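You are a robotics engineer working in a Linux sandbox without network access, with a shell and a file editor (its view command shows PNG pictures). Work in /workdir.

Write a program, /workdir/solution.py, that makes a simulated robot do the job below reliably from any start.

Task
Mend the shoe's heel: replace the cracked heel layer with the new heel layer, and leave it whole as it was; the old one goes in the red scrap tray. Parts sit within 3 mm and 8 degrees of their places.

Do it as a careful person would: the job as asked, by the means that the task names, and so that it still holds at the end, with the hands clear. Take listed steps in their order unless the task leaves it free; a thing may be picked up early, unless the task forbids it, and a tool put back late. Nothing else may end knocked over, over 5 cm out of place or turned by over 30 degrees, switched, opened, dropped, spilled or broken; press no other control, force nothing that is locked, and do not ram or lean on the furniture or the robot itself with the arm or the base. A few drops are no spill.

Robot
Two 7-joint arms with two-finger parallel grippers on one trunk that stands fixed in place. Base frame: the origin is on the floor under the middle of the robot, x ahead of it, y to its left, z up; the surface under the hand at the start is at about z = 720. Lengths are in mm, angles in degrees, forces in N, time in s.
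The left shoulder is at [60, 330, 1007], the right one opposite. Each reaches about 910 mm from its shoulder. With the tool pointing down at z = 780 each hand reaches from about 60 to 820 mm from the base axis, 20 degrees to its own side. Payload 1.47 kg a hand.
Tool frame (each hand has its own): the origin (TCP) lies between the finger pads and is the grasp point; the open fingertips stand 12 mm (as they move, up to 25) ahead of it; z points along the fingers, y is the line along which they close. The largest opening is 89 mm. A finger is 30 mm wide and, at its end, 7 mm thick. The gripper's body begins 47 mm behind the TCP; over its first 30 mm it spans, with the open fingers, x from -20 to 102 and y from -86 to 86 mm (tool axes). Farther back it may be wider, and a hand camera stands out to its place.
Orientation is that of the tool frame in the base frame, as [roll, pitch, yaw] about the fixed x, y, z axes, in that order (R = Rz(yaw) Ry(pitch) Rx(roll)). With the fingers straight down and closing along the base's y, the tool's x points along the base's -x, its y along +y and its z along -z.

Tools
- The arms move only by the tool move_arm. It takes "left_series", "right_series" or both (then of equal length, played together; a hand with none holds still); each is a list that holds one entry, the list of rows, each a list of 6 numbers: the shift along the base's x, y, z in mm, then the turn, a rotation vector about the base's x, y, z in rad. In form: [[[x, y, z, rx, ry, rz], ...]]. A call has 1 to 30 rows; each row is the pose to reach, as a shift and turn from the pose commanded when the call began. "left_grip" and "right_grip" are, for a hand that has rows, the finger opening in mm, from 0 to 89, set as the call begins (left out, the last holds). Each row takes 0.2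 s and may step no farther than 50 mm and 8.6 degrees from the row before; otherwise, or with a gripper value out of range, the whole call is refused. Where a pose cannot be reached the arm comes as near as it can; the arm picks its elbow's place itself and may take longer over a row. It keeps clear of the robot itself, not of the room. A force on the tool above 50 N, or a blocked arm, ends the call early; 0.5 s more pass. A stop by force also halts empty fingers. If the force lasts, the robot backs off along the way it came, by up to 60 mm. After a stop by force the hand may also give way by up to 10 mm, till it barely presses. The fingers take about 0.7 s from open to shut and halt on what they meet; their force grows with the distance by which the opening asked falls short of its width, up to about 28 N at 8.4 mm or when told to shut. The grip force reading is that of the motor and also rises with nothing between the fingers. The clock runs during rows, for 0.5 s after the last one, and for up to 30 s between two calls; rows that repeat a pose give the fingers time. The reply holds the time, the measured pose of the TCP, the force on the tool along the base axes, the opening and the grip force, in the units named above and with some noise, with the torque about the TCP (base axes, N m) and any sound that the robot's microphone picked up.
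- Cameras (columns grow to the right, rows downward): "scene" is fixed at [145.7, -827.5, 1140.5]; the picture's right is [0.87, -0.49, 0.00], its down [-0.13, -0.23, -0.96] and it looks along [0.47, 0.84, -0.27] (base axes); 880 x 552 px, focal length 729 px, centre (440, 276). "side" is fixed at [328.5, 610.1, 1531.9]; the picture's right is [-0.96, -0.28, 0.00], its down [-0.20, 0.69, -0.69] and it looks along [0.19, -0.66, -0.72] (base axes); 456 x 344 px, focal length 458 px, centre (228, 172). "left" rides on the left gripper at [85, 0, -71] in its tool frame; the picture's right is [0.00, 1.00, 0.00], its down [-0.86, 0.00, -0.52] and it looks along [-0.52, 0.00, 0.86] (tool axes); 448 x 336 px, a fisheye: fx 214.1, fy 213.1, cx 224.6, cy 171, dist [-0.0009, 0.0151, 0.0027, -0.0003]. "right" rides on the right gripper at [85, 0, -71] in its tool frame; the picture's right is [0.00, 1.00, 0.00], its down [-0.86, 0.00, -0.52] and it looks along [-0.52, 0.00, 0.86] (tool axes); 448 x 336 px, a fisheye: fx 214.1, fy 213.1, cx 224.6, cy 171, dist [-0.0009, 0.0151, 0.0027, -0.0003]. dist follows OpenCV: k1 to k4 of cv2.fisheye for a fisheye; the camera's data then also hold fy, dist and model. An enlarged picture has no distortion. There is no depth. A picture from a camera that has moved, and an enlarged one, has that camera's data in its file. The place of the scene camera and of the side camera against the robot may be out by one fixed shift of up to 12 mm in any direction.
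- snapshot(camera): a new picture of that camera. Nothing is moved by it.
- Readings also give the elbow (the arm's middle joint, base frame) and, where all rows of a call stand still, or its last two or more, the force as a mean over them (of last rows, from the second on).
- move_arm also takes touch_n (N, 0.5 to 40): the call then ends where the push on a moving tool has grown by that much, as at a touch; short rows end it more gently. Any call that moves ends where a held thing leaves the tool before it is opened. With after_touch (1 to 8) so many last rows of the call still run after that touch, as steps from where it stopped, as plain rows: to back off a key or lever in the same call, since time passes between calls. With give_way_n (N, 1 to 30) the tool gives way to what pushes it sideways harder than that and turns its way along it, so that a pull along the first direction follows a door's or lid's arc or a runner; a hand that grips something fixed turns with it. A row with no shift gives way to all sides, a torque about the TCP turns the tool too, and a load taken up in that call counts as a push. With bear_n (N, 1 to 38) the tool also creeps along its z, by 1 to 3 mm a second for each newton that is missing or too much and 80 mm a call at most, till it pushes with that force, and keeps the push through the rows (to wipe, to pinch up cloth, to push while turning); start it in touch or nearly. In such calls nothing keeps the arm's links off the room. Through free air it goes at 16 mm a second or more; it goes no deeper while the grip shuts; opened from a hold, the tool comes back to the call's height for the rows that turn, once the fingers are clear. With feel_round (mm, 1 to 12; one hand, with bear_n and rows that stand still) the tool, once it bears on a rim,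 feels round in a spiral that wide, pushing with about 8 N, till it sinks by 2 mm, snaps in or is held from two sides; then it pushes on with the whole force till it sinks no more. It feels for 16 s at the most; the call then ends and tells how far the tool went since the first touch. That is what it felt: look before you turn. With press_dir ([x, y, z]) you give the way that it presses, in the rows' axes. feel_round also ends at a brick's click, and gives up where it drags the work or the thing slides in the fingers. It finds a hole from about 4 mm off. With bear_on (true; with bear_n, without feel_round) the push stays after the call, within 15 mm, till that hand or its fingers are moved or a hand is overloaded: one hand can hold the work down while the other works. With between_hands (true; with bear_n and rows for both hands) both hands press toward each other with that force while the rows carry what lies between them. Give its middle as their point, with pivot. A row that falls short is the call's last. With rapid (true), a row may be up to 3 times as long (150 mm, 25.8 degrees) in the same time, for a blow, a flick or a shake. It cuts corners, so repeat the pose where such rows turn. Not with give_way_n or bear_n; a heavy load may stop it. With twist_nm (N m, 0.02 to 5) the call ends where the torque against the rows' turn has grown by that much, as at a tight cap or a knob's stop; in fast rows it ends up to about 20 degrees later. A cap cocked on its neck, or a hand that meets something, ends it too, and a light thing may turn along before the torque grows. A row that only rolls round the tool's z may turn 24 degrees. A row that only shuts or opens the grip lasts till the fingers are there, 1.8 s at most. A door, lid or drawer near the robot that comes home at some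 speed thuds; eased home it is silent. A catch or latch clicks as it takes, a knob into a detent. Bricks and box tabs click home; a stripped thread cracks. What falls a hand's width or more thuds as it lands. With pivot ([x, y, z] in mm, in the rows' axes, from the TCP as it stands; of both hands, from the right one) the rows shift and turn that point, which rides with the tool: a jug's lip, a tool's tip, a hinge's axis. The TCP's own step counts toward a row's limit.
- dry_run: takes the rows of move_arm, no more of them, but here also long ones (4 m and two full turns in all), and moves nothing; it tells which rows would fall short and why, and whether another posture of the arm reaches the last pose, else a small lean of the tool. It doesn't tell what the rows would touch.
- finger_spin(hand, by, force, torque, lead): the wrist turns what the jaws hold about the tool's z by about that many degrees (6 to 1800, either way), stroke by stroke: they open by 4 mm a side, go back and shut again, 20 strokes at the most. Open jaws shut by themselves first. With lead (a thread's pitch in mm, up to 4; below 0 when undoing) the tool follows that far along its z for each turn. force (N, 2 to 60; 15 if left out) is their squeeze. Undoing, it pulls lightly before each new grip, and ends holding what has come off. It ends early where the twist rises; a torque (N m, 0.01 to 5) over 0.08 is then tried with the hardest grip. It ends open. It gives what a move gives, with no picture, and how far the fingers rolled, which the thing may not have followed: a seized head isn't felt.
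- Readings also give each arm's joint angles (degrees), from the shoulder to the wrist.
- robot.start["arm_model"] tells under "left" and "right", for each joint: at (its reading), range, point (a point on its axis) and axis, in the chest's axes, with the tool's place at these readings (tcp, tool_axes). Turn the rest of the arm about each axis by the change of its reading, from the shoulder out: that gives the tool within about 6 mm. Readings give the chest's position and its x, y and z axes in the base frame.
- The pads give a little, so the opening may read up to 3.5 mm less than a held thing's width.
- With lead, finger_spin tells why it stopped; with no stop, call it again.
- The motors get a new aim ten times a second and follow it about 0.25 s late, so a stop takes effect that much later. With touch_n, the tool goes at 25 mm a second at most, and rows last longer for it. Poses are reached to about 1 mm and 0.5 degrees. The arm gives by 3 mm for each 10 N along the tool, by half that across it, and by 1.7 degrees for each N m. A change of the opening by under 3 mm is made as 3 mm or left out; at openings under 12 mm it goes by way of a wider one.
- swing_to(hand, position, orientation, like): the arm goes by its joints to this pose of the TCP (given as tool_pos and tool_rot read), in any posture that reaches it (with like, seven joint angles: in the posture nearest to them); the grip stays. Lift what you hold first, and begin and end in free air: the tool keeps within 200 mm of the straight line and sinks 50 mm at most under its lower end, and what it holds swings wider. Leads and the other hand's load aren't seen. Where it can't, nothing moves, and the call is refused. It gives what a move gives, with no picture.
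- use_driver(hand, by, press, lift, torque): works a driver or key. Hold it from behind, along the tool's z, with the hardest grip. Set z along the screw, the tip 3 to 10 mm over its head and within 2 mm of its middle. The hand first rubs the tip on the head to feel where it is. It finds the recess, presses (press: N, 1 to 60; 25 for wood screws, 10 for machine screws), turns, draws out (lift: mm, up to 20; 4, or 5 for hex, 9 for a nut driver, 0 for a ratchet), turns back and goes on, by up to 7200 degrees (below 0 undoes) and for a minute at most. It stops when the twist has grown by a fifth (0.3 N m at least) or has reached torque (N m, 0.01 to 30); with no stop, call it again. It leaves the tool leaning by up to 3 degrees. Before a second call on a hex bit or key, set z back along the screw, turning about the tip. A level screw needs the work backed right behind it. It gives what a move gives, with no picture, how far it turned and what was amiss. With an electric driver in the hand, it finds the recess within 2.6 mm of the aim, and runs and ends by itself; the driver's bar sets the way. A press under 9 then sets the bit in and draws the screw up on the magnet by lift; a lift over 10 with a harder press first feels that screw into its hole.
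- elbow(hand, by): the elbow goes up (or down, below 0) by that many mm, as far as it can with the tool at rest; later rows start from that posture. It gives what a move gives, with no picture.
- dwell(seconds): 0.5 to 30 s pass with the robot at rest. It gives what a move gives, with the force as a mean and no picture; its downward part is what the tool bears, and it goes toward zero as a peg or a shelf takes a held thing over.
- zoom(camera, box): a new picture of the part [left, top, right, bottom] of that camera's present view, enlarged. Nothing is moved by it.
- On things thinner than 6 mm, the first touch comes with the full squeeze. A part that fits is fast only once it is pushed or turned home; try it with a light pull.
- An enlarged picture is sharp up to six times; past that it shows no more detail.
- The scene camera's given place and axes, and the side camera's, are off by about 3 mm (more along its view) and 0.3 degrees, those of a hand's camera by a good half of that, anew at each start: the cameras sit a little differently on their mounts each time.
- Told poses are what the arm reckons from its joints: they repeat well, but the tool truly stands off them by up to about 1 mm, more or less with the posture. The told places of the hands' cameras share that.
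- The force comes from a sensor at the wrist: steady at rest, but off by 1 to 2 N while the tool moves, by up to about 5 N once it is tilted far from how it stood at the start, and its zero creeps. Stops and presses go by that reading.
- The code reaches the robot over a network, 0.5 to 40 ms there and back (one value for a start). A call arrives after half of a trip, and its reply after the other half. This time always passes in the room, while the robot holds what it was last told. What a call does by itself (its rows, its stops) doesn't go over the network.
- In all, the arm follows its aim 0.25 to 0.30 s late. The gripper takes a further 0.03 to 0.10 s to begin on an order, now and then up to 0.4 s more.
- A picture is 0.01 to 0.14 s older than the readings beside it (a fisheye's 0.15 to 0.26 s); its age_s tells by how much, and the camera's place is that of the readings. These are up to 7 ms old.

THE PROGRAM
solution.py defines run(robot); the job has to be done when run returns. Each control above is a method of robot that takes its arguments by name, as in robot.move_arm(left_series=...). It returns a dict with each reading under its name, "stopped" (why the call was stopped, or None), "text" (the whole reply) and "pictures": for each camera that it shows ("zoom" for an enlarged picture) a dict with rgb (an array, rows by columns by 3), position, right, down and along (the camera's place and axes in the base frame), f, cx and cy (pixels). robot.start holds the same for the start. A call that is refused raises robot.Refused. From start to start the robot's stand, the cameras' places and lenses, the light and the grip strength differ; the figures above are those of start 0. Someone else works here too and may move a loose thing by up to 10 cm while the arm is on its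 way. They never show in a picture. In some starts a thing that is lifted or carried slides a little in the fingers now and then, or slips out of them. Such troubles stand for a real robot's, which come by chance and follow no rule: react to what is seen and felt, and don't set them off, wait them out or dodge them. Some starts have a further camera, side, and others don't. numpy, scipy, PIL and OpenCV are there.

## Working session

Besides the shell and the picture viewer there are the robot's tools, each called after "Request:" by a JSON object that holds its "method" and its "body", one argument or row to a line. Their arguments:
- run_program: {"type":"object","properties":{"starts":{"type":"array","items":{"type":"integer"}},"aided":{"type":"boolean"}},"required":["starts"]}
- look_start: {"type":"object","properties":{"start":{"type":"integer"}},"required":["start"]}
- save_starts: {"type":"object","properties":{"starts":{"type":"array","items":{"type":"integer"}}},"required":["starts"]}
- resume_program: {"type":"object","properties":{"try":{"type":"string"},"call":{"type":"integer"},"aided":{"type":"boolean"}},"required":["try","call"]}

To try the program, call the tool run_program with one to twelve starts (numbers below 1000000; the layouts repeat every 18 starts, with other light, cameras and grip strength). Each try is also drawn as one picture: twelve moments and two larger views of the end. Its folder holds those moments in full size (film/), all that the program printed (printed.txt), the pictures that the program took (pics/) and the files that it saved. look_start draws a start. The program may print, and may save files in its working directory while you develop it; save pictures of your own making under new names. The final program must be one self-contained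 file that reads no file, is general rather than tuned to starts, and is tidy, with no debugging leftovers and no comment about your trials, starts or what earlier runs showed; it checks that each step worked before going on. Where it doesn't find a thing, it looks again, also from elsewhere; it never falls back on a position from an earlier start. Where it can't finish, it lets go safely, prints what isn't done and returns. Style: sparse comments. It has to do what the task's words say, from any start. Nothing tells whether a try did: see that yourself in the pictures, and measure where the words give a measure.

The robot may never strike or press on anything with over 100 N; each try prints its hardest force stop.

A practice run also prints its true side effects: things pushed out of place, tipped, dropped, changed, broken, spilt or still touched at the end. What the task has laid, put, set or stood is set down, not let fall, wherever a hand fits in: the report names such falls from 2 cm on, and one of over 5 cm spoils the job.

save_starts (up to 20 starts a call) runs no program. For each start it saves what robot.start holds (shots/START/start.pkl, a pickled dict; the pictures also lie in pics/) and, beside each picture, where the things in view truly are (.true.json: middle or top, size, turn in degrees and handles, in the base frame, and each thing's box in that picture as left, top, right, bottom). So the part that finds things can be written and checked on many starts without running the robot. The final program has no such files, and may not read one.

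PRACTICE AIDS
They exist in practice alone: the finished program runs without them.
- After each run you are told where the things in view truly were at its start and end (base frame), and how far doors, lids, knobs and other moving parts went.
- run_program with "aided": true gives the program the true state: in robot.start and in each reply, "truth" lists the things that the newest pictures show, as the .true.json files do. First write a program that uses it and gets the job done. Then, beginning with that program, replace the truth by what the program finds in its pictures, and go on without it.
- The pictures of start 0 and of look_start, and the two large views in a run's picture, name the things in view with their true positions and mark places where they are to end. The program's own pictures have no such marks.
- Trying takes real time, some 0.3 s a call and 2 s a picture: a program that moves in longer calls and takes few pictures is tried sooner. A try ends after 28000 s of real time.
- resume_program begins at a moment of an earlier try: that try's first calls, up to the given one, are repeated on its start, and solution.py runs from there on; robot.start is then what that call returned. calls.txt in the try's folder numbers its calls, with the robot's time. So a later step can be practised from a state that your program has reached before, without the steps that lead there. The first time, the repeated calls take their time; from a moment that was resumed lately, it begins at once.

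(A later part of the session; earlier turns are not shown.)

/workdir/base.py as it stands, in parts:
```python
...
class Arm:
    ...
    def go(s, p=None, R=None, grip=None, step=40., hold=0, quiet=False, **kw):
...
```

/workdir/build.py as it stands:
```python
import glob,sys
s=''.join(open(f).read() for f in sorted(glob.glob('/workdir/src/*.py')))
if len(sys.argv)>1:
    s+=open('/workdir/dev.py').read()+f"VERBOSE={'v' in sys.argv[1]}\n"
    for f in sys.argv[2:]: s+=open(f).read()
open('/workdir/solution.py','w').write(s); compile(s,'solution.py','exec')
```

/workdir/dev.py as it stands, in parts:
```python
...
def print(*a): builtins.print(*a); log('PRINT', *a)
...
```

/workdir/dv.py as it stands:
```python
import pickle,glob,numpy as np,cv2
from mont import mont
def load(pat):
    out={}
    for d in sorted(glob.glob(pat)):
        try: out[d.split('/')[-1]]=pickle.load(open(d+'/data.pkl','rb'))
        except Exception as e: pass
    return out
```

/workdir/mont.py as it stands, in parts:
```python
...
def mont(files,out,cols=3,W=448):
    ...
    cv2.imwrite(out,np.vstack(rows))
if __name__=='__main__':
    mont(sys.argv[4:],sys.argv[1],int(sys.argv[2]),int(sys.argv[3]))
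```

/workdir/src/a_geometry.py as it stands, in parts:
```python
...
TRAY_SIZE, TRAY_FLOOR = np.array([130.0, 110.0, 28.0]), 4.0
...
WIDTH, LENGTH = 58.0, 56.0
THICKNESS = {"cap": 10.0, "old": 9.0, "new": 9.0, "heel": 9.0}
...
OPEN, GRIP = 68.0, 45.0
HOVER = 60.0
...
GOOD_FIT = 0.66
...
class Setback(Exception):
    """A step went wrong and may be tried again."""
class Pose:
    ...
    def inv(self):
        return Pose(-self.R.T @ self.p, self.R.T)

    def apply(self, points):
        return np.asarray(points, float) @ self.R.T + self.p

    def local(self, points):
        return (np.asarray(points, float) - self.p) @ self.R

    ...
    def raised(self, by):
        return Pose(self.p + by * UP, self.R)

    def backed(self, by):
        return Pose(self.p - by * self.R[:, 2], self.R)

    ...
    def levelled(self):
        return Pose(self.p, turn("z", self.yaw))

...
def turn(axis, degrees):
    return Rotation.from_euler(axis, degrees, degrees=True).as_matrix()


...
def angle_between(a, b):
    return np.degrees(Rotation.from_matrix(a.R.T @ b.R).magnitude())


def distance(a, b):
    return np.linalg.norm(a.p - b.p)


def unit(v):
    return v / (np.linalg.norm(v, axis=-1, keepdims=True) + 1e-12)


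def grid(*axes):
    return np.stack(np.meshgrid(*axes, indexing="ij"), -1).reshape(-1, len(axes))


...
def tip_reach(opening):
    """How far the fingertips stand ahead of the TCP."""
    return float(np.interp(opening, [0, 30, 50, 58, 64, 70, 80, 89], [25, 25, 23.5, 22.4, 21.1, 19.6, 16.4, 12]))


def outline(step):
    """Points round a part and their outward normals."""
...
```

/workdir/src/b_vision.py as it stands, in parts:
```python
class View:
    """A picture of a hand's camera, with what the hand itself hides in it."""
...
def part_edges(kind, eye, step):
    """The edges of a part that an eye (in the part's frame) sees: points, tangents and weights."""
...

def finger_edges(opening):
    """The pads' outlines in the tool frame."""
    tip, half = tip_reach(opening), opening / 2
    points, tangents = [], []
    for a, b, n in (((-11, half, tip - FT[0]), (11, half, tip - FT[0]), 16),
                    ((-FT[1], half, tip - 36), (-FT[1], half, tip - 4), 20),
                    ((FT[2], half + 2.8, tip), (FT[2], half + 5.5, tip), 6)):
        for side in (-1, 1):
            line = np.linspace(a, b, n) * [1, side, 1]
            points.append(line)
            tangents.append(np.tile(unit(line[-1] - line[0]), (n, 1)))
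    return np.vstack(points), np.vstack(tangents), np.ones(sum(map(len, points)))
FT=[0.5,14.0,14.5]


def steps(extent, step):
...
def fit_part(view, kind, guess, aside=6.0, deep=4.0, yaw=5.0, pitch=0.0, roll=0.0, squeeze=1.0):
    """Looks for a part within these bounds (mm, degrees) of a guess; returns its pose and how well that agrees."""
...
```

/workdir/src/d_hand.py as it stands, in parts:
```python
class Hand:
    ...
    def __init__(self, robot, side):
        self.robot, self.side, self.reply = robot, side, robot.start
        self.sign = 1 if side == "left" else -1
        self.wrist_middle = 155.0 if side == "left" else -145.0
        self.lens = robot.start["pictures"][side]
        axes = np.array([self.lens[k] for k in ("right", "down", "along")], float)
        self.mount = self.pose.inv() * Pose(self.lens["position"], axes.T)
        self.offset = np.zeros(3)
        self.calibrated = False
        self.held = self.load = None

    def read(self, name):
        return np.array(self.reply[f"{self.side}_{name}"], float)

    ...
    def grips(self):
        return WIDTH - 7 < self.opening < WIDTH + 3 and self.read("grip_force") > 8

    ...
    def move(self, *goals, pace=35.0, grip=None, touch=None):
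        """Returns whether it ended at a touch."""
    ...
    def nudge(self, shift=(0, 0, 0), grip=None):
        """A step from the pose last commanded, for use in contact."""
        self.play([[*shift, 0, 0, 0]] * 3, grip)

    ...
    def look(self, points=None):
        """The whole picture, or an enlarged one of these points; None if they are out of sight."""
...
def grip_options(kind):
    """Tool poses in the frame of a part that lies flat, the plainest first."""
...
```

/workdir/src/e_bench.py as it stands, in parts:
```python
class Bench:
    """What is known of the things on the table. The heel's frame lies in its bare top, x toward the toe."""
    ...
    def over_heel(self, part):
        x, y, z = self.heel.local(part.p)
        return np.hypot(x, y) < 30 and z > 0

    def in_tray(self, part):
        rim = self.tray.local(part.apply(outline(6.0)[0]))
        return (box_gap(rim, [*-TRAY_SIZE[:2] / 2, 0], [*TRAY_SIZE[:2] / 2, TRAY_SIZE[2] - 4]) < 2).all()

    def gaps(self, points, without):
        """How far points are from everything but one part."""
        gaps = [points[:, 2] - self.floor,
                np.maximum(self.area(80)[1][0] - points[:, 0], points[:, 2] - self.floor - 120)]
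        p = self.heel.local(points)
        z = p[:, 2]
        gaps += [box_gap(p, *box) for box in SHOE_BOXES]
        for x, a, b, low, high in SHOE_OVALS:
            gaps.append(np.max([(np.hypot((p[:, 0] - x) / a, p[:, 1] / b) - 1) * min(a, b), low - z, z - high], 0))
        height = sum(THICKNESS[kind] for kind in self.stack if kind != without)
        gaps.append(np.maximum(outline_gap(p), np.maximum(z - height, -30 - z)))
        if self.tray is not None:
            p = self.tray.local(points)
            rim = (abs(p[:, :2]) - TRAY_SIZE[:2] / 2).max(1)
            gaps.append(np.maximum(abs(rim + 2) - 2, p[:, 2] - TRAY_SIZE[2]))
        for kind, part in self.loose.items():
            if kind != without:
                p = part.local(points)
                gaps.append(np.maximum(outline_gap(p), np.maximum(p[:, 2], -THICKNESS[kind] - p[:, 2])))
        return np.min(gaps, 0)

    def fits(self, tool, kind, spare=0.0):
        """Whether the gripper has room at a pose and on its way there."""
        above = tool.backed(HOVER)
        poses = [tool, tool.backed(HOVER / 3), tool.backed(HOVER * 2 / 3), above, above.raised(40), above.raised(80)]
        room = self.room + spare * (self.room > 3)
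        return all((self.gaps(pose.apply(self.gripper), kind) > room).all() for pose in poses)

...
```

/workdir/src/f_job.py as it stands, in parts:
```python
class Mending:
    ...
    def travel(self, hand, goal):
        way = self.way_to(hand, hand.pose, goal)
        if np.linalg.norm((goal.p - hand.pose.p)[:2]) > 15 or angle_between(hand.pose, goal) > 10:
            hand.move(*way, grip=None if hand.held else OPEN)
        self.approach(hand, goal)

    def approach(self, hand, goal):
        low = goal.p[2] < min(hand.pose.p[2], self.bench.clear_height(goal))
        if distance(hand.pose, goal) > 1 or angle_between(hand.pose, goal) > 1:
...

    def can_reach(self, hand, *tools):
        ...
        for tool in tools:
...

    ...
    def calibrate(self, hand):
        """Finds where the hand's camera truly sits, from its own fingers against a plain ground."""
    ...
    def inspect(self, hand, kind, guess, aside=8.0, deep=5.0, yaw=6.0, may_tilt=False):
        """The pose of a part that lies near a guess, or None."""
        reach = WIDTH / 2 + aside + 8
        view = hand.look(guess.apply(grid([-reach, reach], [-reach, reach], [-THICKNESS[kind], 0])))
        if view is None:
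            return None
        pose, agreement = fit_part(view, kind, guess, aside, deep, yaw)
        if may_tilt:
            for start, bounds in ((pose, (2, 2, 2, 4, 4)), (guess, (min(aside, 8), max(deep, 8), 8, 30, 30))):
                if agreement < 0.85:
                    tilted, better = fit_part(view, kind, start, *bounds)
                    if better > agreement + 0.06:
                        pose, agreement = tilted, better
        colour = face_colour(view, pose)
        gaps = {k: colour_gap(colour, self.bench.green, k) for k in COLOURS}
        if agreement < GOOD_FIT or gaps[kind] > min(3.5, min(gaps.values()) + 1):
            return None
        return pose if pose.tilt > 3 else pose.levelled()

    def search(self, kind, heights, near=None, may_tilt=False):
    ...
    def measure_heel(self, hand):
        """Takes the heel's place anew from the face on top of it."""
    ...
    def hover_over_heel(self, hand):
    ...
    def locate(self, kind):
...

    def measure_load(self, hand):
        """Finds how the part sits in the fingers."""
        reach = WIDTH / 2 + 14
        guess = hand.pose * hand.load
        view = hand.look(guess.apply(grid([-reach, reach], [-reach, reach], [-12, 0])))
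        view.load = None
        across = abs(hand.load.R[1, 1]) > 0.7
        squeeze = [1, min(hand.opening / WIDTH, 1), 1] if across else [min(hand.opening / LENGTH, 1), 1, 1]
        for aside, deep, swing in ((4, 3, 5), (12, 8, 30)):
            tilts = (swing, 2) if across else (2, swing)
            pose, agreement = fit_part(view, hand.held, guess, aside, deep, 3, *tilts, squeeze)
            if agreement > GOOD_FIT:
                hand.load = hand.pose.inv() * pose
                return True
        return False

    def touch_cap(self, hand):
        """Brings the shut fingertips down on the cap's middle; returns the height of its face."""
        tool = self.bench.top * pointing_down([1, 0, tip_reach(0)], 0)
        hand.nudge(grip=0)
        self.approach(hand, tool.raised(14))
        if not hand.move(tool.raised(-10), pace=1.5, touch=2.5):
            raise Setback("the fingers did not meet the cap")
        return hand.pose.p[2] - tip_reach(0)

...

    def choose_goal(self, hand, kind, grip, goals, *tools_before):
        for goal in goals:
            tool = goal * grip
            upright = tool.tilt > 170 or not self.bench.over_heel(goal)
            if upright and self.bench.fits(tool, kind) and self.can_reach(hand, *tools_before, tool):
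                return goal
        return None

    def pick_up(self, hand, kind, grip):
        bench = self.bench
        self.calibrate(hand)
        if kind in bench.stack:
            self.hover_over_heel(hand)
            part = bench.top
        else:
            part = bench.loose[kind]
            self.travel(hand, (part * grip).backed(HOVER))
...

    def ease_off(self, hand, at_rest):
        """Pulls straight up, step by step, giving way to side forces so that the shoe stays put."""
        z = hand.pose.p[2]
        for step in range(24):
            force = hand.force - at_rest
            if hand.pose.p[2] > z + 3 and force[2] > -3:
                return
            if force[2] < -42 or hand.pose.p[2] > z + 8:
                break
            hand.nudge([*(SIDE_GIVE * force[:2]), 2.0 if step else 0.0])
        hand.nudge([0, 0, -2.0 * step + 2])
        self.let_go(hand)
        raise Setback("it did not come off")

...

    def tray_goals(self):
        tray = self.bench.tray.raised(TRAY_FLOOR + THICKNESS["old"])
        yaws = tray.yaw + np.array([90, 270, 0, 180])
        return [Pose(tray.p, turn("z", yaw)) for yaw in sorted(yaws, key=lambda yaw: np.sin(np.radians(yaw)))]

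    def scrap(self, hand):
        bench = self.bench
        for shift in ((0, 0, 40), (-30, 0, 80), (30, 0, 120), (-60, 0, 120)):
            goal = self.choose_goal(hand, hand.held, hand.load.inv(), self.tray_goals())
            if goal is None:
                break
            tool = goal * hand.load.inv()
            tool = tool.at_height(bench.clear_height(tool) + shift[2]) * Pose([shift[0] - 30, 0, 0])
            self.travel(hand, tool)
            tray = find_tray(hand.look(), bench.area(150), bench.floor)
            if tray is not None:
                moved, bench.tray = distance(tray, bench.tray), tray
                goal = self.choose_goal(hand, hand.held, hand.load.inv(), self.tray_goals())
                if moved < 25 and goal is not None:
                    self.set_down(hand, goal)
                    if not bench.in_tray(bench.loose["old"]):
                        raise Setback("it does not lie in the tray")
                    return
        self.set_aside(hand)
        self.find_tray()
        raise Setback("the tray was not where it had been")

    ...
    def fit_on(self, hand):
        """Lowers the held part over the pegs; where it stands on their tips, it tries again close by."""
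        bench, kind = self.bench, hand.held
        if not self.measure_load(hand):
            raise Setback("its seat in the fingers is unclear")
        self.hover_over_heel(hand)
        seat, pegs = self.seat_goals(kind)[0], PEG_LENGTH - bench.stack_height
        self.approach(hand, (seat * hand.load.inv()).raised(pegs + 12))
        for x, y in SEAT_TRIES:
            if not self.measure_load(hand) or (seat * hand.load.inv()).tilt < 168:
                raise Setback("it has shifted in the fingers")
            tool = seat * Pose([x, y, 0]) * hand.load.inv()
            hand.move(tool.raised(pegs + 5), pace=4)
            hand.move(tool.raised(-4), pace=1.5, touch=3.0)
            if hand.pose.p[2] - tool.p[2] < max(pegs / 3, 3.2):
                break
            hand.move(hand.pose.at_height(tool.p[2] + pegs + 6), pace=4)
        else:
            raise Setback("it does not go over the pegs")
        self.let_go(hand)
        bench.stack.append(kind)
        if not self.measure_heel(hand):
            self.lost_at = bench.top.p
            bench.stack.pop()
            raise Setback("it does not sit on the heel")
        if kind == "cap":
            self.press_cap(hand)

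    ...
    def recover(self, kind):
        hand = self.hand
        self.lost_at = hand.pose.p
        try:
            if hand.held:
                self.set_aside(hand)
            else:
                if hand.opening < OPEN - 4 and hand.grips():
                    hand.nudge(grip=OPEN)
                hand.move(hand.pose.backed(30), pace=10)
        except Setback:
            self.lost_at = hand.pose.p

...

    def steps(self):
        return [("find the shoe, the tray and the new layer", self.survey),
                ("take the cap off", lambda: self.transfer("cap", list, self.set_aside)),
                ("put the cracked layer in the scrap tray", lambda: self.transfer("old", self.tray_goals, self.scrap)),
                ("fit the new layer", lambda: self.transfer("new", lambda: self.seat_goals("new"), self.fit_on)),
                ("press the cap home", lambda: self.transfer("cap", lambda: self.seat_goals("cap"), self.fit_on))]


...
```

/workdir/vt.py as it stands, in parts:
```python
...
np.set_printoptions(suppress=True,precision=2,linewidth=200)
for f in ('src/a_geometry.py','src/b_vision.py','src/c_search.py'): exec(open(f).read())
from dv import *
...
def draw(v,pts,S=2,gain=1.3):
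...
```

```bash
cd /workdir && cat > dv2.py <<'E'
from vt import *
import pickle
def D(run): return pickle.load(open(glob.glob(f'runs/{run}')[0]+'/data.pkl','rb'))
def V(e):
    v=e['view']; w=View(v['picture'],Pose(*v['tool']),v['opening'],np.zeros(3),None if v['load'] is None else Pose(*v['load'])); w.position=v['position']; return w
def show(e,pose=None,S=1):
    v=V(e); pose=Pose(*e['fit']) if pose is None else pose
    pts,_,_=part_edges(e['kind'],pose.local(v.position),4.0)
    im=draw(v,pose.apply(pts),S,1.5); cv2.putText(im,f"#{e['n']} {e['kind']} {e['ag']:.2f}",(3,14),0,0.5,(0,255,255),1); return im
if __name__=='__main__':
    import sys
    d=D(sys.argv[1]); ns=[int(a) for a in sys.argv[2:]]
    ims=[show(e) for e in d if e['n'] in ns and 'fit' in e]
    mont(ims,'m.png',min(4,len(ims)),400)
E
python3 dv2.py 013_start2 93 99; cat > t5.py <<'E'
from vt import *
for f in ('src/d_hand.py','src/e_bench.py'): exec(open(f).read())
b=Bench(); b.board=Pose([460,0,730],turn('z',90)); b.board_size=np.array([600,262]); b.heel=Pose([510,68,850],turn('z',-90)); b.tray=Pose([464,-242,730]); b.stack=[]
tool=Pose([464,-242,743],turn('z',-90))*grip_options('old')[0]
for pose in (tool,tool.backed(20),tool.backed(40)):
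    g=b.gaps(pose.apply(b.gripper),'old')-b.room; i=g.argmin(); print(g[i],b.gripper[i],pose.apply(b.gripper[i]))
E
python3 t5.py
```

```text
-2.782682954349459 [102.   14.  -69.4] [ 478. -144.  828.]
-2.782682954349459 [102.  14. -58.] [ 478.  -144.   836.6]
14.600000000000023 [ 71.14  14.   -58.  ] [ 478.   -174.86  856.6 ]
```

View /workdir/m.png

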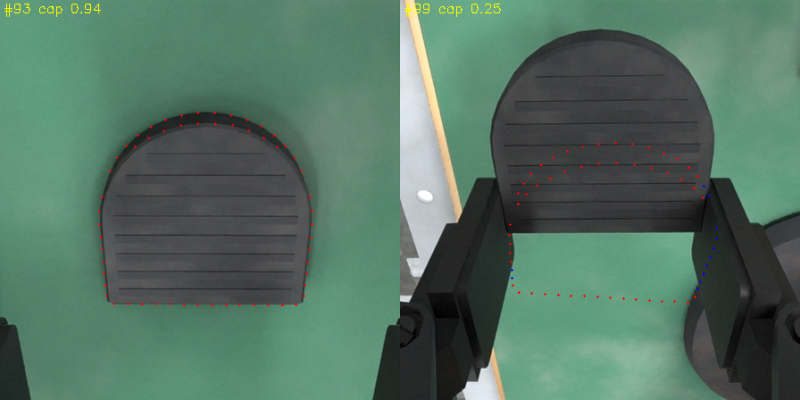

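```bash
cd /workdir && grep -n -A8 '^set_down' runs/013_start2/log.txt | head -8 | cut -c1-170; sed -n 91,100p runs/013_start2/calls.txt; cat base.py > solution.py; cat >> solution.py <<'E'
def run(robot):
    L=Arm(robot,'left')
    def t(tag):
        r=robot.snapshot(camera='left')
        for x in r['truth']:
            if 'cap' in x['name']: print(tag,x['centre'],x['yaw'],x['tilt'],x['size'])
    t('start')
    L.go(hold=2,grip=45); t('shut')
    p=L.p.copy()
    for i in range(1,9):
        L.go(p+[0,0,7.5*i]); t(i)
E
```

```text
17:set_down #33 t43.5 left [344.  168.  739.6]
18-  fit cap #35 ag 0.93 [343.6 168.2 798. ] yaw -89.9 tilt 0.2 ERR [-0.4  0.2 -2. ] 0.1 truetilt 0 gap [0.5 2.6 6.1 6.7] 0.1s
19-   #37 t53.5 l [344.7 164.1 754.1] F [-0.3  0.1  0.2] w 58.0 27.6 [] stopped in row 8 (left hand): the force on the tool changed by as much as w
20-let_go #37 t53.5 left
21-  fit cap #40 ag 0.93 [344.6 167.7 738.9] yaw -89.8 tilt 0.0 ERR [ 0.6  0.7 -1.1] 0.2 truetilt 0 gap [0.3 2.2 5.9 6.5] 0.1s
22-   dry right hand would fall short: row 21, 22, 23, 24 (row 21: joint 2, 7 at its end (1 is at the shoulder); short by 2.0 mm and 16.0 degrees; another postu
23-pick_up #43 t60.1 right old [14.   0.  15.6]
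24-  offset [0.21 2.19 5.77]
91 133.9 s move_arm
92 138.8 s move_arm
93 138.8 s zoom
94 141.4 s move_arm
95 143.6 s move_arm
96 144.7 s move_arm
97 146.1 s move_arm
98 148.6 s move_arm
99 148.6 s zoom
100 149.1 s dry_run
```

Request:
{"method": "resume_program", "body": {
  "try": "013_start2",
  "call": 96,
  "aided": true
}}

```text
start 2: the program ran to its end; ended at 152 s after 19 calls; force stops 0; side effects: heel top is still touched; picture: runs/014_start2/film.png
truly, at the start (base frame, mm): new heel layer middle [440.0, 201.0, 741.0], turned -82.0 degrees; black rubber heel cap middle [460.0, 68.0, 864.0], turned -90.0 degrees; cracked heel layer middle [460.0, 68.0, 854.0], turned -90.0 degrees; heel scrap top [410.0, -240.0, 734.0], turned -90.0 degrees; brown shoe on its stand middle [460.0, -20.0, 797.0], turned -90.0 degrees; red scrap tray middle [410.0, -240.0, 744.0], turned -90.0 degrees; green work board middle [410.0, 0.0, 728.0], turned -90.0 degrees; cream brush cup middle [610.0, -370.0, 768.0], turned -90.0 degrees
truly, at the end (base frame, mm): new heel layer middle [460.0, 68.0, 854.0], turned -90.0 degrees; black rubber heel cap middle [343.0, 191.0, 794.0], turned -89.0 degrees; cracked heel layer middle [409.0, -242.0, 738.0], turned -90.0 degrees; heel scrap top [410.0, -240.0, 734.0], turned -90.0 degrees; green work board middle [410.0, 0.0, 728.0], turned -90.0 degrees; brown shoe on its stand middle [460.0, -20.0, 797.0], turned -90.0 degrees; red scrap tray middle [410.0, -240.0, 744.0], turned -90.0 degrees; cream brush cup middle [610.0, -370.0, 768.0], turned -90.0 degrees; pale blue toothbrush middle [715.0, 291.0, 727.0], turned 95.0 degrees; steel dish for used swabs middle [600.0, -500.0, 729.0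], turned -2.0 degrees; white wipe middle [773.0, 108.0, 749.0], its own corners [[765.0, 186.0, 746.0], [707.0, 43.0, 720.0], [821.0, 21.0, 720.0], [790.0, 180.0, 744.0]], 58% lying open; yellow tape roll middle [780.0, 152.0, 735.0], turned -50.0 degrees
start [339.0, 190.0, 735.0] -91.0 0 [56.0, 58.0, 10.0]
go [344.1 163.4 753.8] -> [344.6 163.4 754.3] [-179.7   -0.2   90.3] F [-0.7  0.8  3.5] T [ 0.04  0.08 -0.02] w 56.2 27.7 None []
shut [344.0, 191.0, 735.0] -89.0 0 [56.0, 58.0, 10.0]
go [344.1 163.4 761.3] -> [344.2 163.6 760.2] [-179.9   -0.1   90.3] F [-0.3  0.2 -0.3] T [-0.03 -0.03  0.  ] w 56.2 27.4 None []
1 [344.0, 191.0, 741.0] -89.0 0 [56.0, 58.0, 10.0]
go [344.1 163.4 768.8] -> [343.5 163.1 768.2] [-179.9   -0.1   90.3] F [-0.2  0.1 -0.3] T [-0.02 -0.02 -0.01] w 56.2 27.3 None []
2 [343.0, 191.0, 749.0] -89.0 1 [56.0, 58.0, 10.0]
go [344.1 163.4 776.3] -> [344.6 163.5 776.4] [-179.9   -0.1   90.3] F [-0.3  0.  -0.1] T [-0.01 -0.04  0.  ] w 56.2 27.1 None []
3 [344.0, 191.0, 757.0] -89.0 1 [56.0, 58.0, 10.0]
go [344.1 163.4 783.8] -> [344.3 163.6 783.8] [-179.9   -0.1   90.3] F [-0.4 -0.1 -0.3] T [ 0.01 -0.05  0.  ] w 56.2 27.3 None []
4 [344.0, 191.0, 765.0] -89.0 1 [56.0, 58.0, 10.0]
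go [344.1 163.4 791.3] -> [344.  163.9 790.7] [-179.9   -0.1   90.3] F [-0.2 -0.2 -0.3] T [ 0.02 -0.03  0.  ] w 56.2 27.2 None []
5 [344.0, 191.0, 772.0] -89.0 1 [56.0, 58.0, 10.0]
go [344.1 163.4 798.8] -> [344.2 162.8 798.8] [-179.9   -0.1   90.3] F [-0.5 -0.1 -0.3] T [ 0.01 -0.06  0.  ] w 56.2 27.8 None []
6 [344.0, 190.0, 780.0] -89.0 1 [56.0, 58.0, 10.0]
go [344.1 163.4 806.3] -> [344.1 163.3 805.9] [-179.9   -0.1   90.3] F [-0.3 -0.2 -0.6] T [ 0.02 -0.04 -0.01] w 56.2 27.4 None []
7 [344.0, 191.0, 787.0] -89.0 1 [56.0, 58.0, 10.0]
go [344.1 163.4 813.8] -> [344.  163.2 813.3] [-179.9   -0.1   90.3] F [-0.1 -0.3 -0.6] T [ 0.03 -0.01 -0.01] w 56.2 27.4 None []
8 [343.0, 191.0, 794.0] -89.0 0 [56.0, 58.0, 10.0]
```

```bash
cd /workdir && cat > t6.py <<'E'
from dv2 import *
import collections
R=collections.defaultdict(list); per=collections.defaultdict(list)
for r in sorted(glob.glob('runs/013_*')):
    for e in D(r[5:]):
        if 'fit' in e and e['truth'] is not None and e['ag']>0.66 and e['n']>7:
            err=e['fit'][0]-e['truth'][0]
            if abs(err).max()<6:
                held=e['held']==e['kind']
                R[(e['kind'],'held' if held else 'free','high' if e['truth'][0][2]>840 else 'low')].append([*err,e['ag']]); per[(r[-6:],e['side'])].append(err)
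for k in sorted(R): a=np.array(R[k]); print(k,len(a),'mean',a.mean(0),'sd',a.std(0),'min ag %.2f'%a[:,3].min())
for k in per: a=np.array(per[k]); print(k,len(a),a.mean(0),a.std(0))
E
python3 t6.py; grep -h -B1 -A3 'ease_off' runs/013_start*/log.txt | grep -c pop; grep -h 'snap\|touch z' runs/013_start[578]/log.txt | cut -c1-120; grep -h offset runs/013_start*/log.txt | tr -d '\n' | sed 's/ *offset//g'
```

```text
('cap', 'free', 'high') 19 mean [ 0.05  0.37 -1.26  0.87] sd [0.5  0.59 0.96 0.02] min ag 0.80
('cap', 'free', 'low') 12 mean [ 0.18  0.26 -1.3   0.94] sd [0.69 0.43 0.55 0.01] min ag 0.92
('cap', 'held', 'high') 4 mean [ 0.05  0.54 -1.62  0.92] sd [0.18 0.12 0.95 0.01] min ag 0.91
('cap', 'held', 'low') 11 mean [-0.09  0.36 -1.72  0.93] sd [0.75 0.43 0.73 0.01] min ag 0.92
('heel', 'free', 'high') 4 mean [-0.24  0.77 -2.34  0.88] sd [0.61 0.74 0.6  0.01] min ag 0.87
('new', 'free', 'high') 7 mean [-0.32  0.77 -2.03  0.95] sd [0.63 0.61 0.72 0.01] min ag 0.94
('new', 'free', 'low') 4 mean [-0.54  0.68 -1.81  0.95] sd [0.55 0.27 0.47 0.01] min ag 0.94
('new', 'held', 'high') 4 mean [-0.36  0.73 -2.78  0.87] sd [0.43 0.51 0.66 0.03] min ag 0.81
('new', 'held', 'low') 4 mean [-0.48  0.57 -2.12  0.88] sd [0.77 0.51 0.73 0.02] min ag 0.86
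('old', 'free', 'high') 8 mean [-0.03 -0.07 -1.94  0.86] sd [0.51 0.39 0.6  0.01] min ag 0.85
('old', 'free', 'low') 11 mean [ 0.2   0.05 -2.02  0.86] sd [0.68 0.68 0.38 0.04] min ag 0.81
('old', 'held', 'low') 9 mean [ 0.18 -0.01 -2.26  0.88] sd [0.59 0.75 0.68 0.05] min ag 0.80
('start1', 'left') 4 [ 0.31 -0.47 -0.36] [0.16 0.18 0.76]
('start1', 'right') 3 [ 0.02  0.08 -1.57] [0.37 0.09 0.36]
('start2', 'left') 10 [ 0.09  0.82 -1.69] [0.47 0.31 0.51]
('start2', 'right') 3 [ 0.48  0.08 -1.61] [0.37 0.07 0.07]
('start3', 'left') 4 [ 1.01  0.16 -0.43] [0.18 0.28 0.12]
('start3', 'right') 3 [ 0.04  0.14 -2.3 ] [0.08 0.22 0.34]
('start4', 'left') 4 [ 0.03 -0.19 -1.63] [0.26 0.11 0.43]
('start4', 'right') 3 [-0.92  0.16 -3.03] [0.36 0.13 0.26]
('start5', 'left') 14 [-0.43  0.2  -1.78] [0.16 0.26 0.4 ]
('start5', 'right') 3 [-0.16  0.42 -1.88] [0.11 0.2  0.18]
('start6', 'left') 5 [ 0.03  0.38 -1.51] [0.27 0.23 0.68]
('start6', 'right') 3 [ 0.27  0.43 -1.5 ] [0.22 0.11 0.12]
('start7', 'left') 15 [ 0.41  0.39 -1.21] [0.32 0.29 0.4 ]
('start7', 'right') 3 [-0.04 -0.26 -2.07] [0.11 0.32 0.09]
('start8', 'left') 14 [-0.96  1.17 -2.92] [0.39 0.33 0.55]
('start8', 'right') 6 [ 0.83 -0.62 -2.24] [0.54 1.05 0.56]
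8
  touch z 868.7
  touch z 869.8
   #120 t186.7 l [459.9  66.6 893. ] F [-3.   1.5 16.4] w 0.0 15.9 ['heard: snap'] 
  touch z 868.6
  touch z 869.3
  touch z 870.2
   #130 t194.4 l [510.3 117.  893.6] F [-3.1  2.  23.6] w 0.0 21.8 ['heard: snap'] 
  touch z 869.1
  touch z 867.4
  touch z 868.6
   #155 t239.2 l [459.4  67.5 892. ] F [-3.5  2.5 18.9] w 0.0 22.4 ['heard: snap'] 
  touch z 867.4
 [ 3.02 -2.25  0.73] [ 2.98 -2.35  0.33] [-3.05  1.14  0.02] [-3.38  1.44  0.55] [-0.48  0.17  1.25] [-0.51  0.16  1.45] [0.21 2.19 5.77] [0.14 2.12 5.67] [ 0.15  1.19 -1.71] [ 0.33  1.26 -1.46] [ 0.25 -2.44 -0.7 ] [ 0.27 -2.2  -0.87] [0.08 2.29 2.87] [0.05 1.96 2.62] [ 2.1   0.22 -1.26] [ 1.92  0.23 -1.15] [1.23 1.6  1.21] [1.3  1.5  1.25] [0.4  1.06 0.28] [0.3  0.98 0.66] [ 0.36 -3.   -1.37] [ 0.6  -3.01 -1.18] [ 2.35 -1.22 -3.25] [ 2.62 -1.09 -2.93] [1.73 0.42 1.9 ] [2.03 0.56 1.79] [1.44 1.32 0.85] [1.22 1.41 1.23] [ 0.5  -0.1   1.94] [0.68 0.03 2.28] [ 0.66 -1.1   2.61] [ 1.08 -1.34  2.95]
```

```bash
cd /workdir && python3 - <<'E'
s=open('src/b_vision.py').read()
i=s.index('def finger_edges(');j=s.index('def steps(')
s=s[:i]+'''def finger_edges(opening):
    """The fingers' outlines in the tool frame."""
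    tip, half = tip_reach(opening) - 1.7, opening / 2
    points, tangents = [], []
    for a, b, n in (((-11, half, tip - 0.5), (11, half, tip - 0.5), 16),
                    ((-14.35, half, tip - 36), (-14.35, half, tip - 4), 20),
                    ((14.15, half + 2.8, tip), (14.15, half + 5.5, tip), 6)):
        for side in (-1, 1):
            line = np.linspace(a, b, n) * [1, side, 1]
            points.append(line)
            tangents.append(np.tile(unit(line[-1] - line[0]), (n, 1)))
    return np.vstack(points), np.vstack(tangents), np.ones(sum(map(len, points)))


'''+s[j:]
open('src/b_vision.py','w').write(s)

s=open('src/e_bench.py').read()
s=s.replace('''    def gaps(self''','''    def settled(self, kind, part):
        """A measured pose, set right on the board or the tray's floor where it lies about there."""
        ground = self.floor + (TRAY_FLOOR if self.tray is not None and self.in_tray(part.raised(4)) else 0)
        gap = part.apply(outline(6.0)[0])[:, 2].min() - THICKNESS[kind] * abs(part.R[2, 2]) - ground
        return part.raised(-gap) if gap < (2.5 if part.tilt < 1 else 0) else part

    def gaps(self''')
open('src/e_bench.py','w').write(s)

s=open('src/f_job.py').read()
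s=s.replace('''        return pose if pose.tilt > 3 else pose.levelled()
''','''        return self.bench.settled(kind, pose if pose.tilt > 3 else pose.levelled())
''')
i=s.index('    def measure_load(');j=s.index('    def touch_cap(')
s=s[:i]+'''    def measure_load(self, hand):
        """Finds how the part sits in the fingers."""
        guess = hand.pose * hand.load
        across = abs(hand.load.R[1, 1]) > 0.7
        squeeze = [1, min(hand.opening / WIDTH, 1), 1] if across else [min(hand.opening / LENGTH, 1), 1, 1]
        for aside, deep, swing in ((4, 3, 5), (12, 8, 30), (28, 22, 30)):
            view = hand.look(surroundings(guess, aside))
            view.load = None
            tilts = (swing, 2) if across else (2, swing)
            pose, agreement = fit_part(view, hand.held, guess, aside, deep, 3, *tilts, squeeze)
            if agreement > GOOD_FIT and abs(hand.pose.local(pose.p)[1]) < 3:
                hand.load = hand.pose.inv() * pose
                return True
        return False

'''+s[j:]
s=s.replace('''        reach = WIDTH / 2 + aside + 8
        view = hand.look(guess.apply(grid([-reach, reach], [-reach, reach], [-THICKNESS[kind], 0])))
''','''        view = hand.look(surroundings(guess, aside))
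''')
i=s.index('    def pick_up(');j=s.index('    def ease_off(')
s=s[:i]+'''    def reach_for(self, hand, kind, grip):
        """Brings the open fingers round the part; returns its pose as seen from there."""
        bench = self.bench
        if kind in bench.stack:
            self.hover_over_heel(hand)
        else:
            self.travel(hand, (bench.loose[kind] * grip).backed(HOVER))
            self.see_again(hand, kind)
        for _ in range(3):
            part = self.locate(kind)
            tool = part * grip
            if not bench.fits(tool, kind):
                raise Setback("the fingers have no room there")
            self.approach(hand, tool.backed(22))
            if hand.move(tool, pace=4, touch=4.0):
                if distance(hand.pose, tool) > 4:
                    raise Setback("the fingers met something")
                hand.nudge(-1.5 * tool.R[:, 2])
            seen = self.see_again(hand, kind)
            if distance(seen, part) < 3.5 and angle_between(seen, part) < 8:
                return seen
            hand.move(hand.pose.backed(22), pace=8)
        raise Setback("it does not stay in one place")

    def see_again(self, hand, kind):
        bench = self.bench
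        if kind in bench.stack:
            if not self.measure_heel(hand):
                raise Setback("the heel is not where it was")
            return bench.top
        known = bench.loose.pop(kind)
        part = self.inspect(hand, kind, known, aside=10, deep=8, may_tilt=True)
        if part is None:
            self.lost_at = known.p
            raise Setback("it is not where it was")
        bench.loose[kind] = part
        return part

    def pick_up(self, hand, kind, grip):
        bench = self.bench
        self.calibrate(hand)
        part = self.reach_for(hand, kind, grip)
        hand.nudge()
        at_rest = hand.force
        hand.nudge(grip=GRIP)
        if not hand.grips():
            hand.nudge(grip=OPEN)
            raise Setback("the fingers missed it")
        hand.held, hand.load = kind, hand.pose.inv() * part
        hand.load.p[1] = 0.0
        bench.loose.pop(kind, None)
        if kind in bench.stack:
            bench.stack.remove(kind)
        if bench.over_heel(part):
            self.ease_off(hand, at_rest)
        hand.move((part * grip).backed(22 if bench.over_heel(part) else HOVER), pace=8)

'''+s[j:]
i=s.index('    def tray_goals(');j=s.index('    def scrap(')
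s=s[:i]+'''    def tray_goals(self):
        middle = self.bench.tray.raised(TRAY_FLOOR + THICKNESS["old"]).p
        spins = sorted(range(-180, 180, 15), key=lambda spin: abs(spin - 1))
        return [Pose(middle, turn("z", self.bench.heel.yaw + spin)) for spin in spins]

'''+s[j:]
i=s.index('    def choose_goal(');j=s.index('    def reach_for(')
s=s[:i]+'''    def choose_goal(self, hand, kind, grip, goals, *tools_before):
        for spare in (6, 0):
            for goal in goals:
                tool = goal * grip
                upright = tool.tilt > 170 or not self.bench.over_heel(goal)
                if upright and self.bench.fits(tool, kind, spare) and self.can_reach(hand, *tools_before, tool):
                    return goal
        return None

'''+s[j:]
s=s.replace('''            hand.move(tool.raised(-4), pace=1.5, touch=3.0)
            if hand''','''            if not hand.move(tool.raised(-5), pace=1.5, touch=3.0):
                raise Setback("the heel is not under it")
            if hand''')
s=s.replace('''                if hand.opening < OPEN - 4 and hand.grips():
                    hand.nudge(grip=OPEN)
''','')
open('src/f_job.py','w').write(s)
s=open('src/a_geometry.py').read()
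s+='''

def surroundings(part, margin):
    reach = WIDTH / 2 + margin + 8
    return part.apply(grid([-reach, 0, reach], [-reach, 0, reach], [-10, 0]))
'''
open('src/a_geometry.py','w').write(s)
E
python3 build.py q
```

```text
(no output)
```

Request:
{"method": "run_program", "body": {
  "starts": [1,2,3,4,6,9,10,11,12,13],
  "aided": true
}}

```text
start 1: the program ran to its end; ended at 293 s after 208 calls; force stops 0; side effects: none; picture: runs/015_start1/film.png
truly, at the start (base frame, mm): new heel layer middle [490.0, 251.0, 741.0], turned -82.0 degrees; black rubber heel cap middle [510.0, 118.0, 864.0], turned -90.0 degrees; cracked heel layer middle [510.0, 118.0, 854.0], turned -90.0 degrees; heel scrap top [460.0, -190.0, 734.0], turned -90.0 degrees; brown shoe on its stand middle [510.0, 30.0, 797.0], turned -90.0 degrees; green work board middle [460.0, 50.0, 728.0], turned -90.0 degrees; red scrap tray middle [460.0, -190.0, 744.0], turned -90.0 degrees
truly, at the end (base frame, mm): new heel layer middle [510.0, 117.0, 854.0], turned -90.0 degrees; black rubber heel cap middle [510.0, 118.0, 864.0], turned -90.0 degrees; cracked heel layer middle [459.0, -193.0, 738.0], turned -90.0 degrees; heel scrap top [460.0, -190.0, 734.0], turned -90.0 degrees; red scrap tray middle [460.0, -190.0, 744.0], turned -90.0 degrees; cream brush cup middle [660.0, -320.0, 768.0], turned -90.0 degrees; brown shoe on its stand middle [510.0, 30.0, 797.0], turned -90.0 degrees; steel dish for used swabs middle [650.0, -450.0, 729.0], turned -2.0 degrees; green work board middle [460.0, 50.0, 728.0], turned -90.0 degrees
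heel cap: it does not go over the pegs; trying again
The heel is mended.

start 2: the program ran to its end; ended at 211 s after 149 calls; force stops 0; side effects: none; picture: runs/015_start2/film.png
truly, at the start (base frame, mm): new heel layer middle [440.0, 201.0, 741.0], turned -82.0 degrees; black rubber heel cap middle [460.0, 68.0, 864.0], turned -90.0 degrees; cracked heel layer middle [460.0, 68.0, 854.0], turned -90.0 degrees; heel scrap top [410.0, -240.0, 734.0], turned -90.0 degrees; brown shoe on its stand middle [460.0, -20.0, 797.0], turned -90.0 degrees; red scrap tray middle [410.0, -240.0, 744.0], turned -90.0 degrees; green work board middle [410.0, 0.0, 728.0], turned -90.0 degrees; cream brush cup middle [610.0, -370.0, 768.0], turned -90.0 degrees
truly, at the end (base frame, mm): new heel layer middle [460.0, 68.0, 854.0], turned -90.0 degrees; black rubber heel cap middle [460.0, 68.0, 864.0], turned -90.0 degrees; cracked heel layer middle [409.0, -241.0, 738.0], turned -75.0 degrees; heel scrap top [410.0, -240.0, 734.0], turned -90.0 degrees; red scrap tray middle [410.0, -240.0, 744.0], turned -90.0 degrees; cream brush cup middle [610.0, -370.0, 768.0], turned -90.0 degrees; brown shoe on its stand middle [460.0, -20.0, 797.0], turned -90.0 degrees; steel dish for used swabs middle [600.0, -500.0, 729.0], turned -2.0 degrees
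The heel is mended.

start 3: the program ran to its end; ended at 217 s after 147 calls; force stops 0; side effects: none; picture: runs/015_start3/film.png
truly, at the start (base frame, mm): new heel layer middle [490.0, 201.0, 741.0], turned -82.0 degrees; black rubber heel cap middle [510.0, 68.0, 864.0], turned -90.0 degrees; cracked heel layer middle [510.0, 68.0, 854.0], turned -90.0 degrees; heel scrap top [460.0, -240.0, 734.0], turned -90.0 degrees; brown shoe on its stand middle [510.0, -20.0, 797.0], turned -90.0 degrees; red scrap tray middle [460.0, -240.0, 744.0], turned -90.0 degrees; green work board middle [460.0, 0.0, 728.0], turned -90.0 degrees
truly, at the end (base frame, mm): new heel layer middle [510.0, 67.0, 854.0], turned -90.0 degrees; black rubber heel cap middle [510.0, 68.0, 864.0], turned -90.0 degrees; cracked heel layer middle [460.0, -242.0, 738.0], turned -90.0 degrees; heel scrap top [460.0, -240.0, 734.0], turned -90.0 degrees; red scrap tray middle [460.0, -240.0, 744.0], turned -90.0 degrees; cream brush cup middle [660.0, -370.0, 768.0], turned -90.0 degrees; brown shoe on its stand middle [510.0, -20.0, 797.0], turned -90.0 degrees
The heel is mended.

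start 4: the program ran to its end; ended at 197 s after 132 calls; force stops 0; side effects: none; picture: runs/015_start4/film.png
truly, at the start (base frame, mm): new heel layer middle [490.0, 251.0, 741.0], turned -82.0 degrees; black rubber heel cap middle [510.0, 118.0, 864.0], turned -90.0 degrees; cracked heel layer middle [510.0, 118.0, 854.0], turned -90.0 degrees; heel scrap top [460.0, -190.0, 734.0], turned -90.0 degrees; brown shoe on its stand middle [510.0, 30.0, 797.0], turned -90.0 degrees; red scrap tray middle [460.0, -190.0, 744.0], turned -90.0 degrees; green work board middle [460.0, 50.0, 728.0], turned -90.0 degrees
truly, at the end (base frame, mm): new heel layer middle [510.0, 118.0, 854.0], turned -90.0 degrees; black rubber heel cap middle [510.0, 118.0, 864.0], turned -90.0 degrees; cracked heel layer middle [461.0, -192.0, 738.0], turned -75.0 degrees; heel scrap top [460.0, -190.0, 734.0], turned -90.0 degrees; red scrap tray middle [460.0, -190.0, 744.0], turned -90.0 degrees; cream brush cup middle [660.0, -320.0, 768.0], turned -90.0 degrees; brown shoe on its stand middle [510.0, 30.0, 797.0], turned -90.0 degrees; steel dish for used swabs middle [650.0, -450.0, 729.0], turned -2.0 degrees; green work board middle [460.0, 50.0, 728.0], turned -90.0 degrees
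The heel is mended.

start 6: the program ran to its end; ended at 298 s after 214 calls; force stops 0; side effects: none; picture: runs/015_start6/film.png
truly, at the start (base frame, mm): new heel layer middle [490.0, 201.0, 741.0], turned -82.0 degrees; black rubber heel cap middle [510.0, 68.0, 864.0], turned -90.0 degrees; cracked heel layer middle [510.0, 68.0, 854.0], turned -90.0 degrees; heel scrap top [460.0, -240.0, 734.0], turned -90.0 degrees; brown shoe on its stand middle [510.0, -19.0, 797.0], turned -90.0 degrees; green work board middle [460.0, 0.0, 728.0], turned -90.0 degrees; red scrap tray middle [460.0, -240.0, 744.0], turned -90.0 degrees
truly, at the end (base frame, mm): new heel layer middle [510.0, 67.0, 854.0], turned -90.0 degrees; black rubber heel cap middle [510.0, 68.0, 864.0], turned -90.0 degrees; cracked heel layer middle [461.0, -242.0, 738.0], turned -75.0 degrees; heel scrap top [460.0, -240.0, 734.0], turned -90.0 degrees; red scrap tray middle [460.0, -240.0, 744.0], turned -90.0 degrees; cream brush cup middle [660.0, -370.0, 768.0], turned -90.0 degrees; brown shoe on its stand middle [510.0, -20.0, 797.0], turned -90.0 degrees
heel cap: it does not go over the pegs; trying again
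The heel is mended.

start 9: the program ran to its end; ended at 228 s after 151 calls; force stops 0; side effects: none; picture: runs/015_start9/film.png
truly, at the start (base frame, mm): new heel layer middle [440.0, 201.0, 741.0], turned -82.0 degrees; black rubber heel cap middle [460.0, 68.0, 864.0], turned -90.0 degrees; cracked heel layer middle [460.0, 68.0, 854.0], turned -90.0 degrees; heel scrap top [410.0, -240.0, 734.0], turned -90.0 degrees; brown shoe on its stand middle [460.0, -20.0, 797.0], turned -90.0 degrees; red scrap tray middle [410.0, -240.0, 744.0], turned -90.0 degrees; cream brush cup middle [610.0, -370.0, 768.0], turned -90.0 degrees; green work board middle [410.0, 0.0, 728.0], turned -90.0 degrees
truly, at the end (base frame, mm): new heel layer middle [460.0, 67.0, 854.0], turned -90.0 degrees; black rubber heel cap middle [460.0, 68.0, 864.0], turned -91.0 degrees; cracked heel layer middle [411.0, -241.0, 738.0], turned -75.0 degrees; heel scrap top [410.0, -240.0, 734.0], turned -90.0 degrees; red scrap tray middle [410.0, -240.0, 744.0], turned -90.0 degrees; cream brush cup middle [610.0, -370.0, 768.0], turned -90.0 degrees; brown shoe on its stand middle [460.0, -20.0, 797.0], turned -90.0 degrees; steel dish for used swabs middle [600.0, -500.0, 729.0], turned -2.0 degrees
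heel cap: it slipped out of the fingers; trying again
heel cap: the fingers have no room there; trying again
The heel is mended.

start 10: the program ran to its end; ended at 196 s after 131 calls; force stops 0; side effects: none; picture: runs/015_start10/film.png
truly, at the start (base frame, mm): new heel layer middle [440.0, 201.0, 741.0], turned -82.0 degrees; black rubber heel cap middle [460.0, 68.0, 864.0], turned -90.0 degrees; cracked heel layer middle [460.0, 68.0, 854.0], turned -90.0 degrees; heel scrap top [410.0, -240.0, 734.0], turned -90.0 degrees; brown shoe on its stand middle [460.0, -20.0, 797.0], turned -90.0 degrees; green work board middle [410.0, 0.0, 728.0], turned -90.0 degrees; red scrap tray middle [410.0, -240.0, 744.0], turned -90.0 degrees
truly, at the end (base frame, mm): new heel layer middle [460.0, 67.0, 854.0], turned -90.0 degrees; black rubber heel cap middle [460.0, 68.0, 864.0], turned -89.0 degrees; cracked heel layer middle [411.0, -243.0, 738.0], turned -75.0 degrees; heel scrap top [410.0, -240.0, 734.0], turned -90.0 degrees; red scrap tray middle [410.0, -240.0, 744.0], turned -90.0 degrees; cream brush cup middle [610.0, -370.0, 768.0], turned -90.0 degrees; brown shoe on its stand middle [460.0, -20.0, 797.0], turned -90.0 degrees; steel dish for used swabs middle [600.0, -500.0, 729.0], turned -2.0 degrees
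The heel is mended.

start 11: the program ran to its end; ended at 272 s after 196 calls; force stops 0; side effects: none; picture: runs/015_start11/film.png
truly, at the start (base frame, mm): new heel layer middle [440.0, 201.0, 741.0], turned -82.0 degrees; black rubber heel cap middle [460.0, 68.0, 864.0], turned -90.0 degrees; cracked heel layer middle [460.0, 68.0, 854.0], turned -90.0 degrees; heel scrap top [410.0, -240.0, 734.0], turned -90.0 degrees; brown shoe on its stand middle [460.0, -20.0, 797.0], turned -90.0 degrees; red scrap tray middle [410.0, -240.0, 744.0], turned -90.0 degrees; green work board middle [410.0, 0.0, 728.0], turned -90.0 degrees; cream brush cup middle [610.0, -370.0, 768.0], turned -90.0 degrees
truly, at the end (base frame, mm): new heel layer middle [460.0, 68.0, 854.0], turned -90.0 degrees; black rubber heel cap middle [460.0, 68.0, 864.0], turned -90.0 degrees; cracked heel layer middle [411.0, -243.0, 738.0], turned -75.0 degrees; heel scrap top [410.0, -240.0, 734.0], turned -90.0 degrees; red scrap tray middle [410.0, -240.0, 744.0], turned -90.0 degrees; cream brush cup middle [610.0, -370.0, 768.0], turned -90.0 degrees; brown shoe on its stand middle [460.0, -20.0, 797.0], turned -90.0 degrees; steel dish for used swabs middle [600.0, -500.0, 729.0], turned -2.0 degrees
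heel cap: it does not go over the pegs; trying again
The heel is mended.

start 12: the program ran to its end; ended at 290 s after 209 calls; force stops 0; side effects: none; picture: runs/015_start12/film.png
truly, at the start (base frame, mm): new heel layer middle [440.0, 201.0, 741.0], turned -82.0 degrees; black rubber heel cap middle [460.0, 68.0, 864.0], turned -90.0 degrees; cracked heel layer middle [460.0, 68.0, 854.0], turned -90.0 degrees; heel scrap top [410.0, -240.0, 734.0], turned -90.0 degrees; brown shoe on its stand middle [460.0, -19.0, 797.0], turned -90.0 degrees; red scrap tray middle [410.0, -240.0, 744.0], turned -90.0 degrees; green work board middle [410.0, 0.0, 728.0], turned -90.0 degrees
truly, at the end (base frame, mm): new heel layer middle [460.0, 68.0, 854.0], turned -89.0 degrees; black rubber heel cap middle [460.0, 68.0, 864.0], turned -89.0 degrees; cracked heel layer middle [411.0, -241.0, 738.0], turned -75.0 degrees; heel scrap top [410.0, -240.0, 734.0], turned -90.0 degrees; red scrap tray middle [410.0, -240.0, 744.0], turned -90.0 degrees; cream brush cup middle [610.0, -370.0, 768.0], turned -90.0 degrees; brown shoe on its stand middle [460.0, -19.0, 797.0], turned -90.0 degrees; steel dish for used swabs middle [600.0, -500.0, 729.0], turned -2.0 degrees
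heel cap: it does not go over the pegs; trying again
The heel is mended.

start 13: the program ran to its end; ended at 233 s after 156 calls; force stops 0; side effects: none; picture: runs/015_start13/film.png
truly, at the start (base frame, mm): new heel layer middle [440.0, 201.0, 741.0], turned -82.0 degrees; black rubber heel cap middle [460.0, 68.0, 864.0], turned -90.0 degrees; cracked heel layer middle [460.0, 68.0, 854.0], turned -90.0 degrees; heel scrap top [410.0, -240.0, 734.0], turned -90.0 degrees; brown shoe on its stand middle [460.0, -20.0, 797.0], turned -90.0 degrees; red scrap tray middle [410.0, -240.0, 744.0], turned -90.0 degrees; green work board middle [410.0, 0.0, 728.0], turned -90.0 degrees; cream brush cup middle [610.0, -370.0, 768.0], turned -90.0 degrees
truly, at the end (base frame, mm): new heel layer middle [460.0, 68.0, 854.0], turned -90.0 degrees; black rubber heel cap middle [460.0, 68.0, 864.0], turned -90.0 degrees; cracked heel layer middle [412.0, -242.0, 738.0], turned -75.0 degrees; heel scrap top [410.0, -240.0, 734.0], turned -90.0 degrees; red scrap tray middle [410.0, -240.0, 744.0], turned -90.0 degrees; cream brush cup middle [610.0, -370.0, 768.0], turned -90.0 degrees; brown shoe on its stand middle [460.0, -20.0, 797.0], turned -90.0 degrees; steel dish for used swabs middle [600.0, -500.0, 729.0], turned -2.0 degrees
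new layer: it slipped out of the fingers; trying again
The heel is mended.
```

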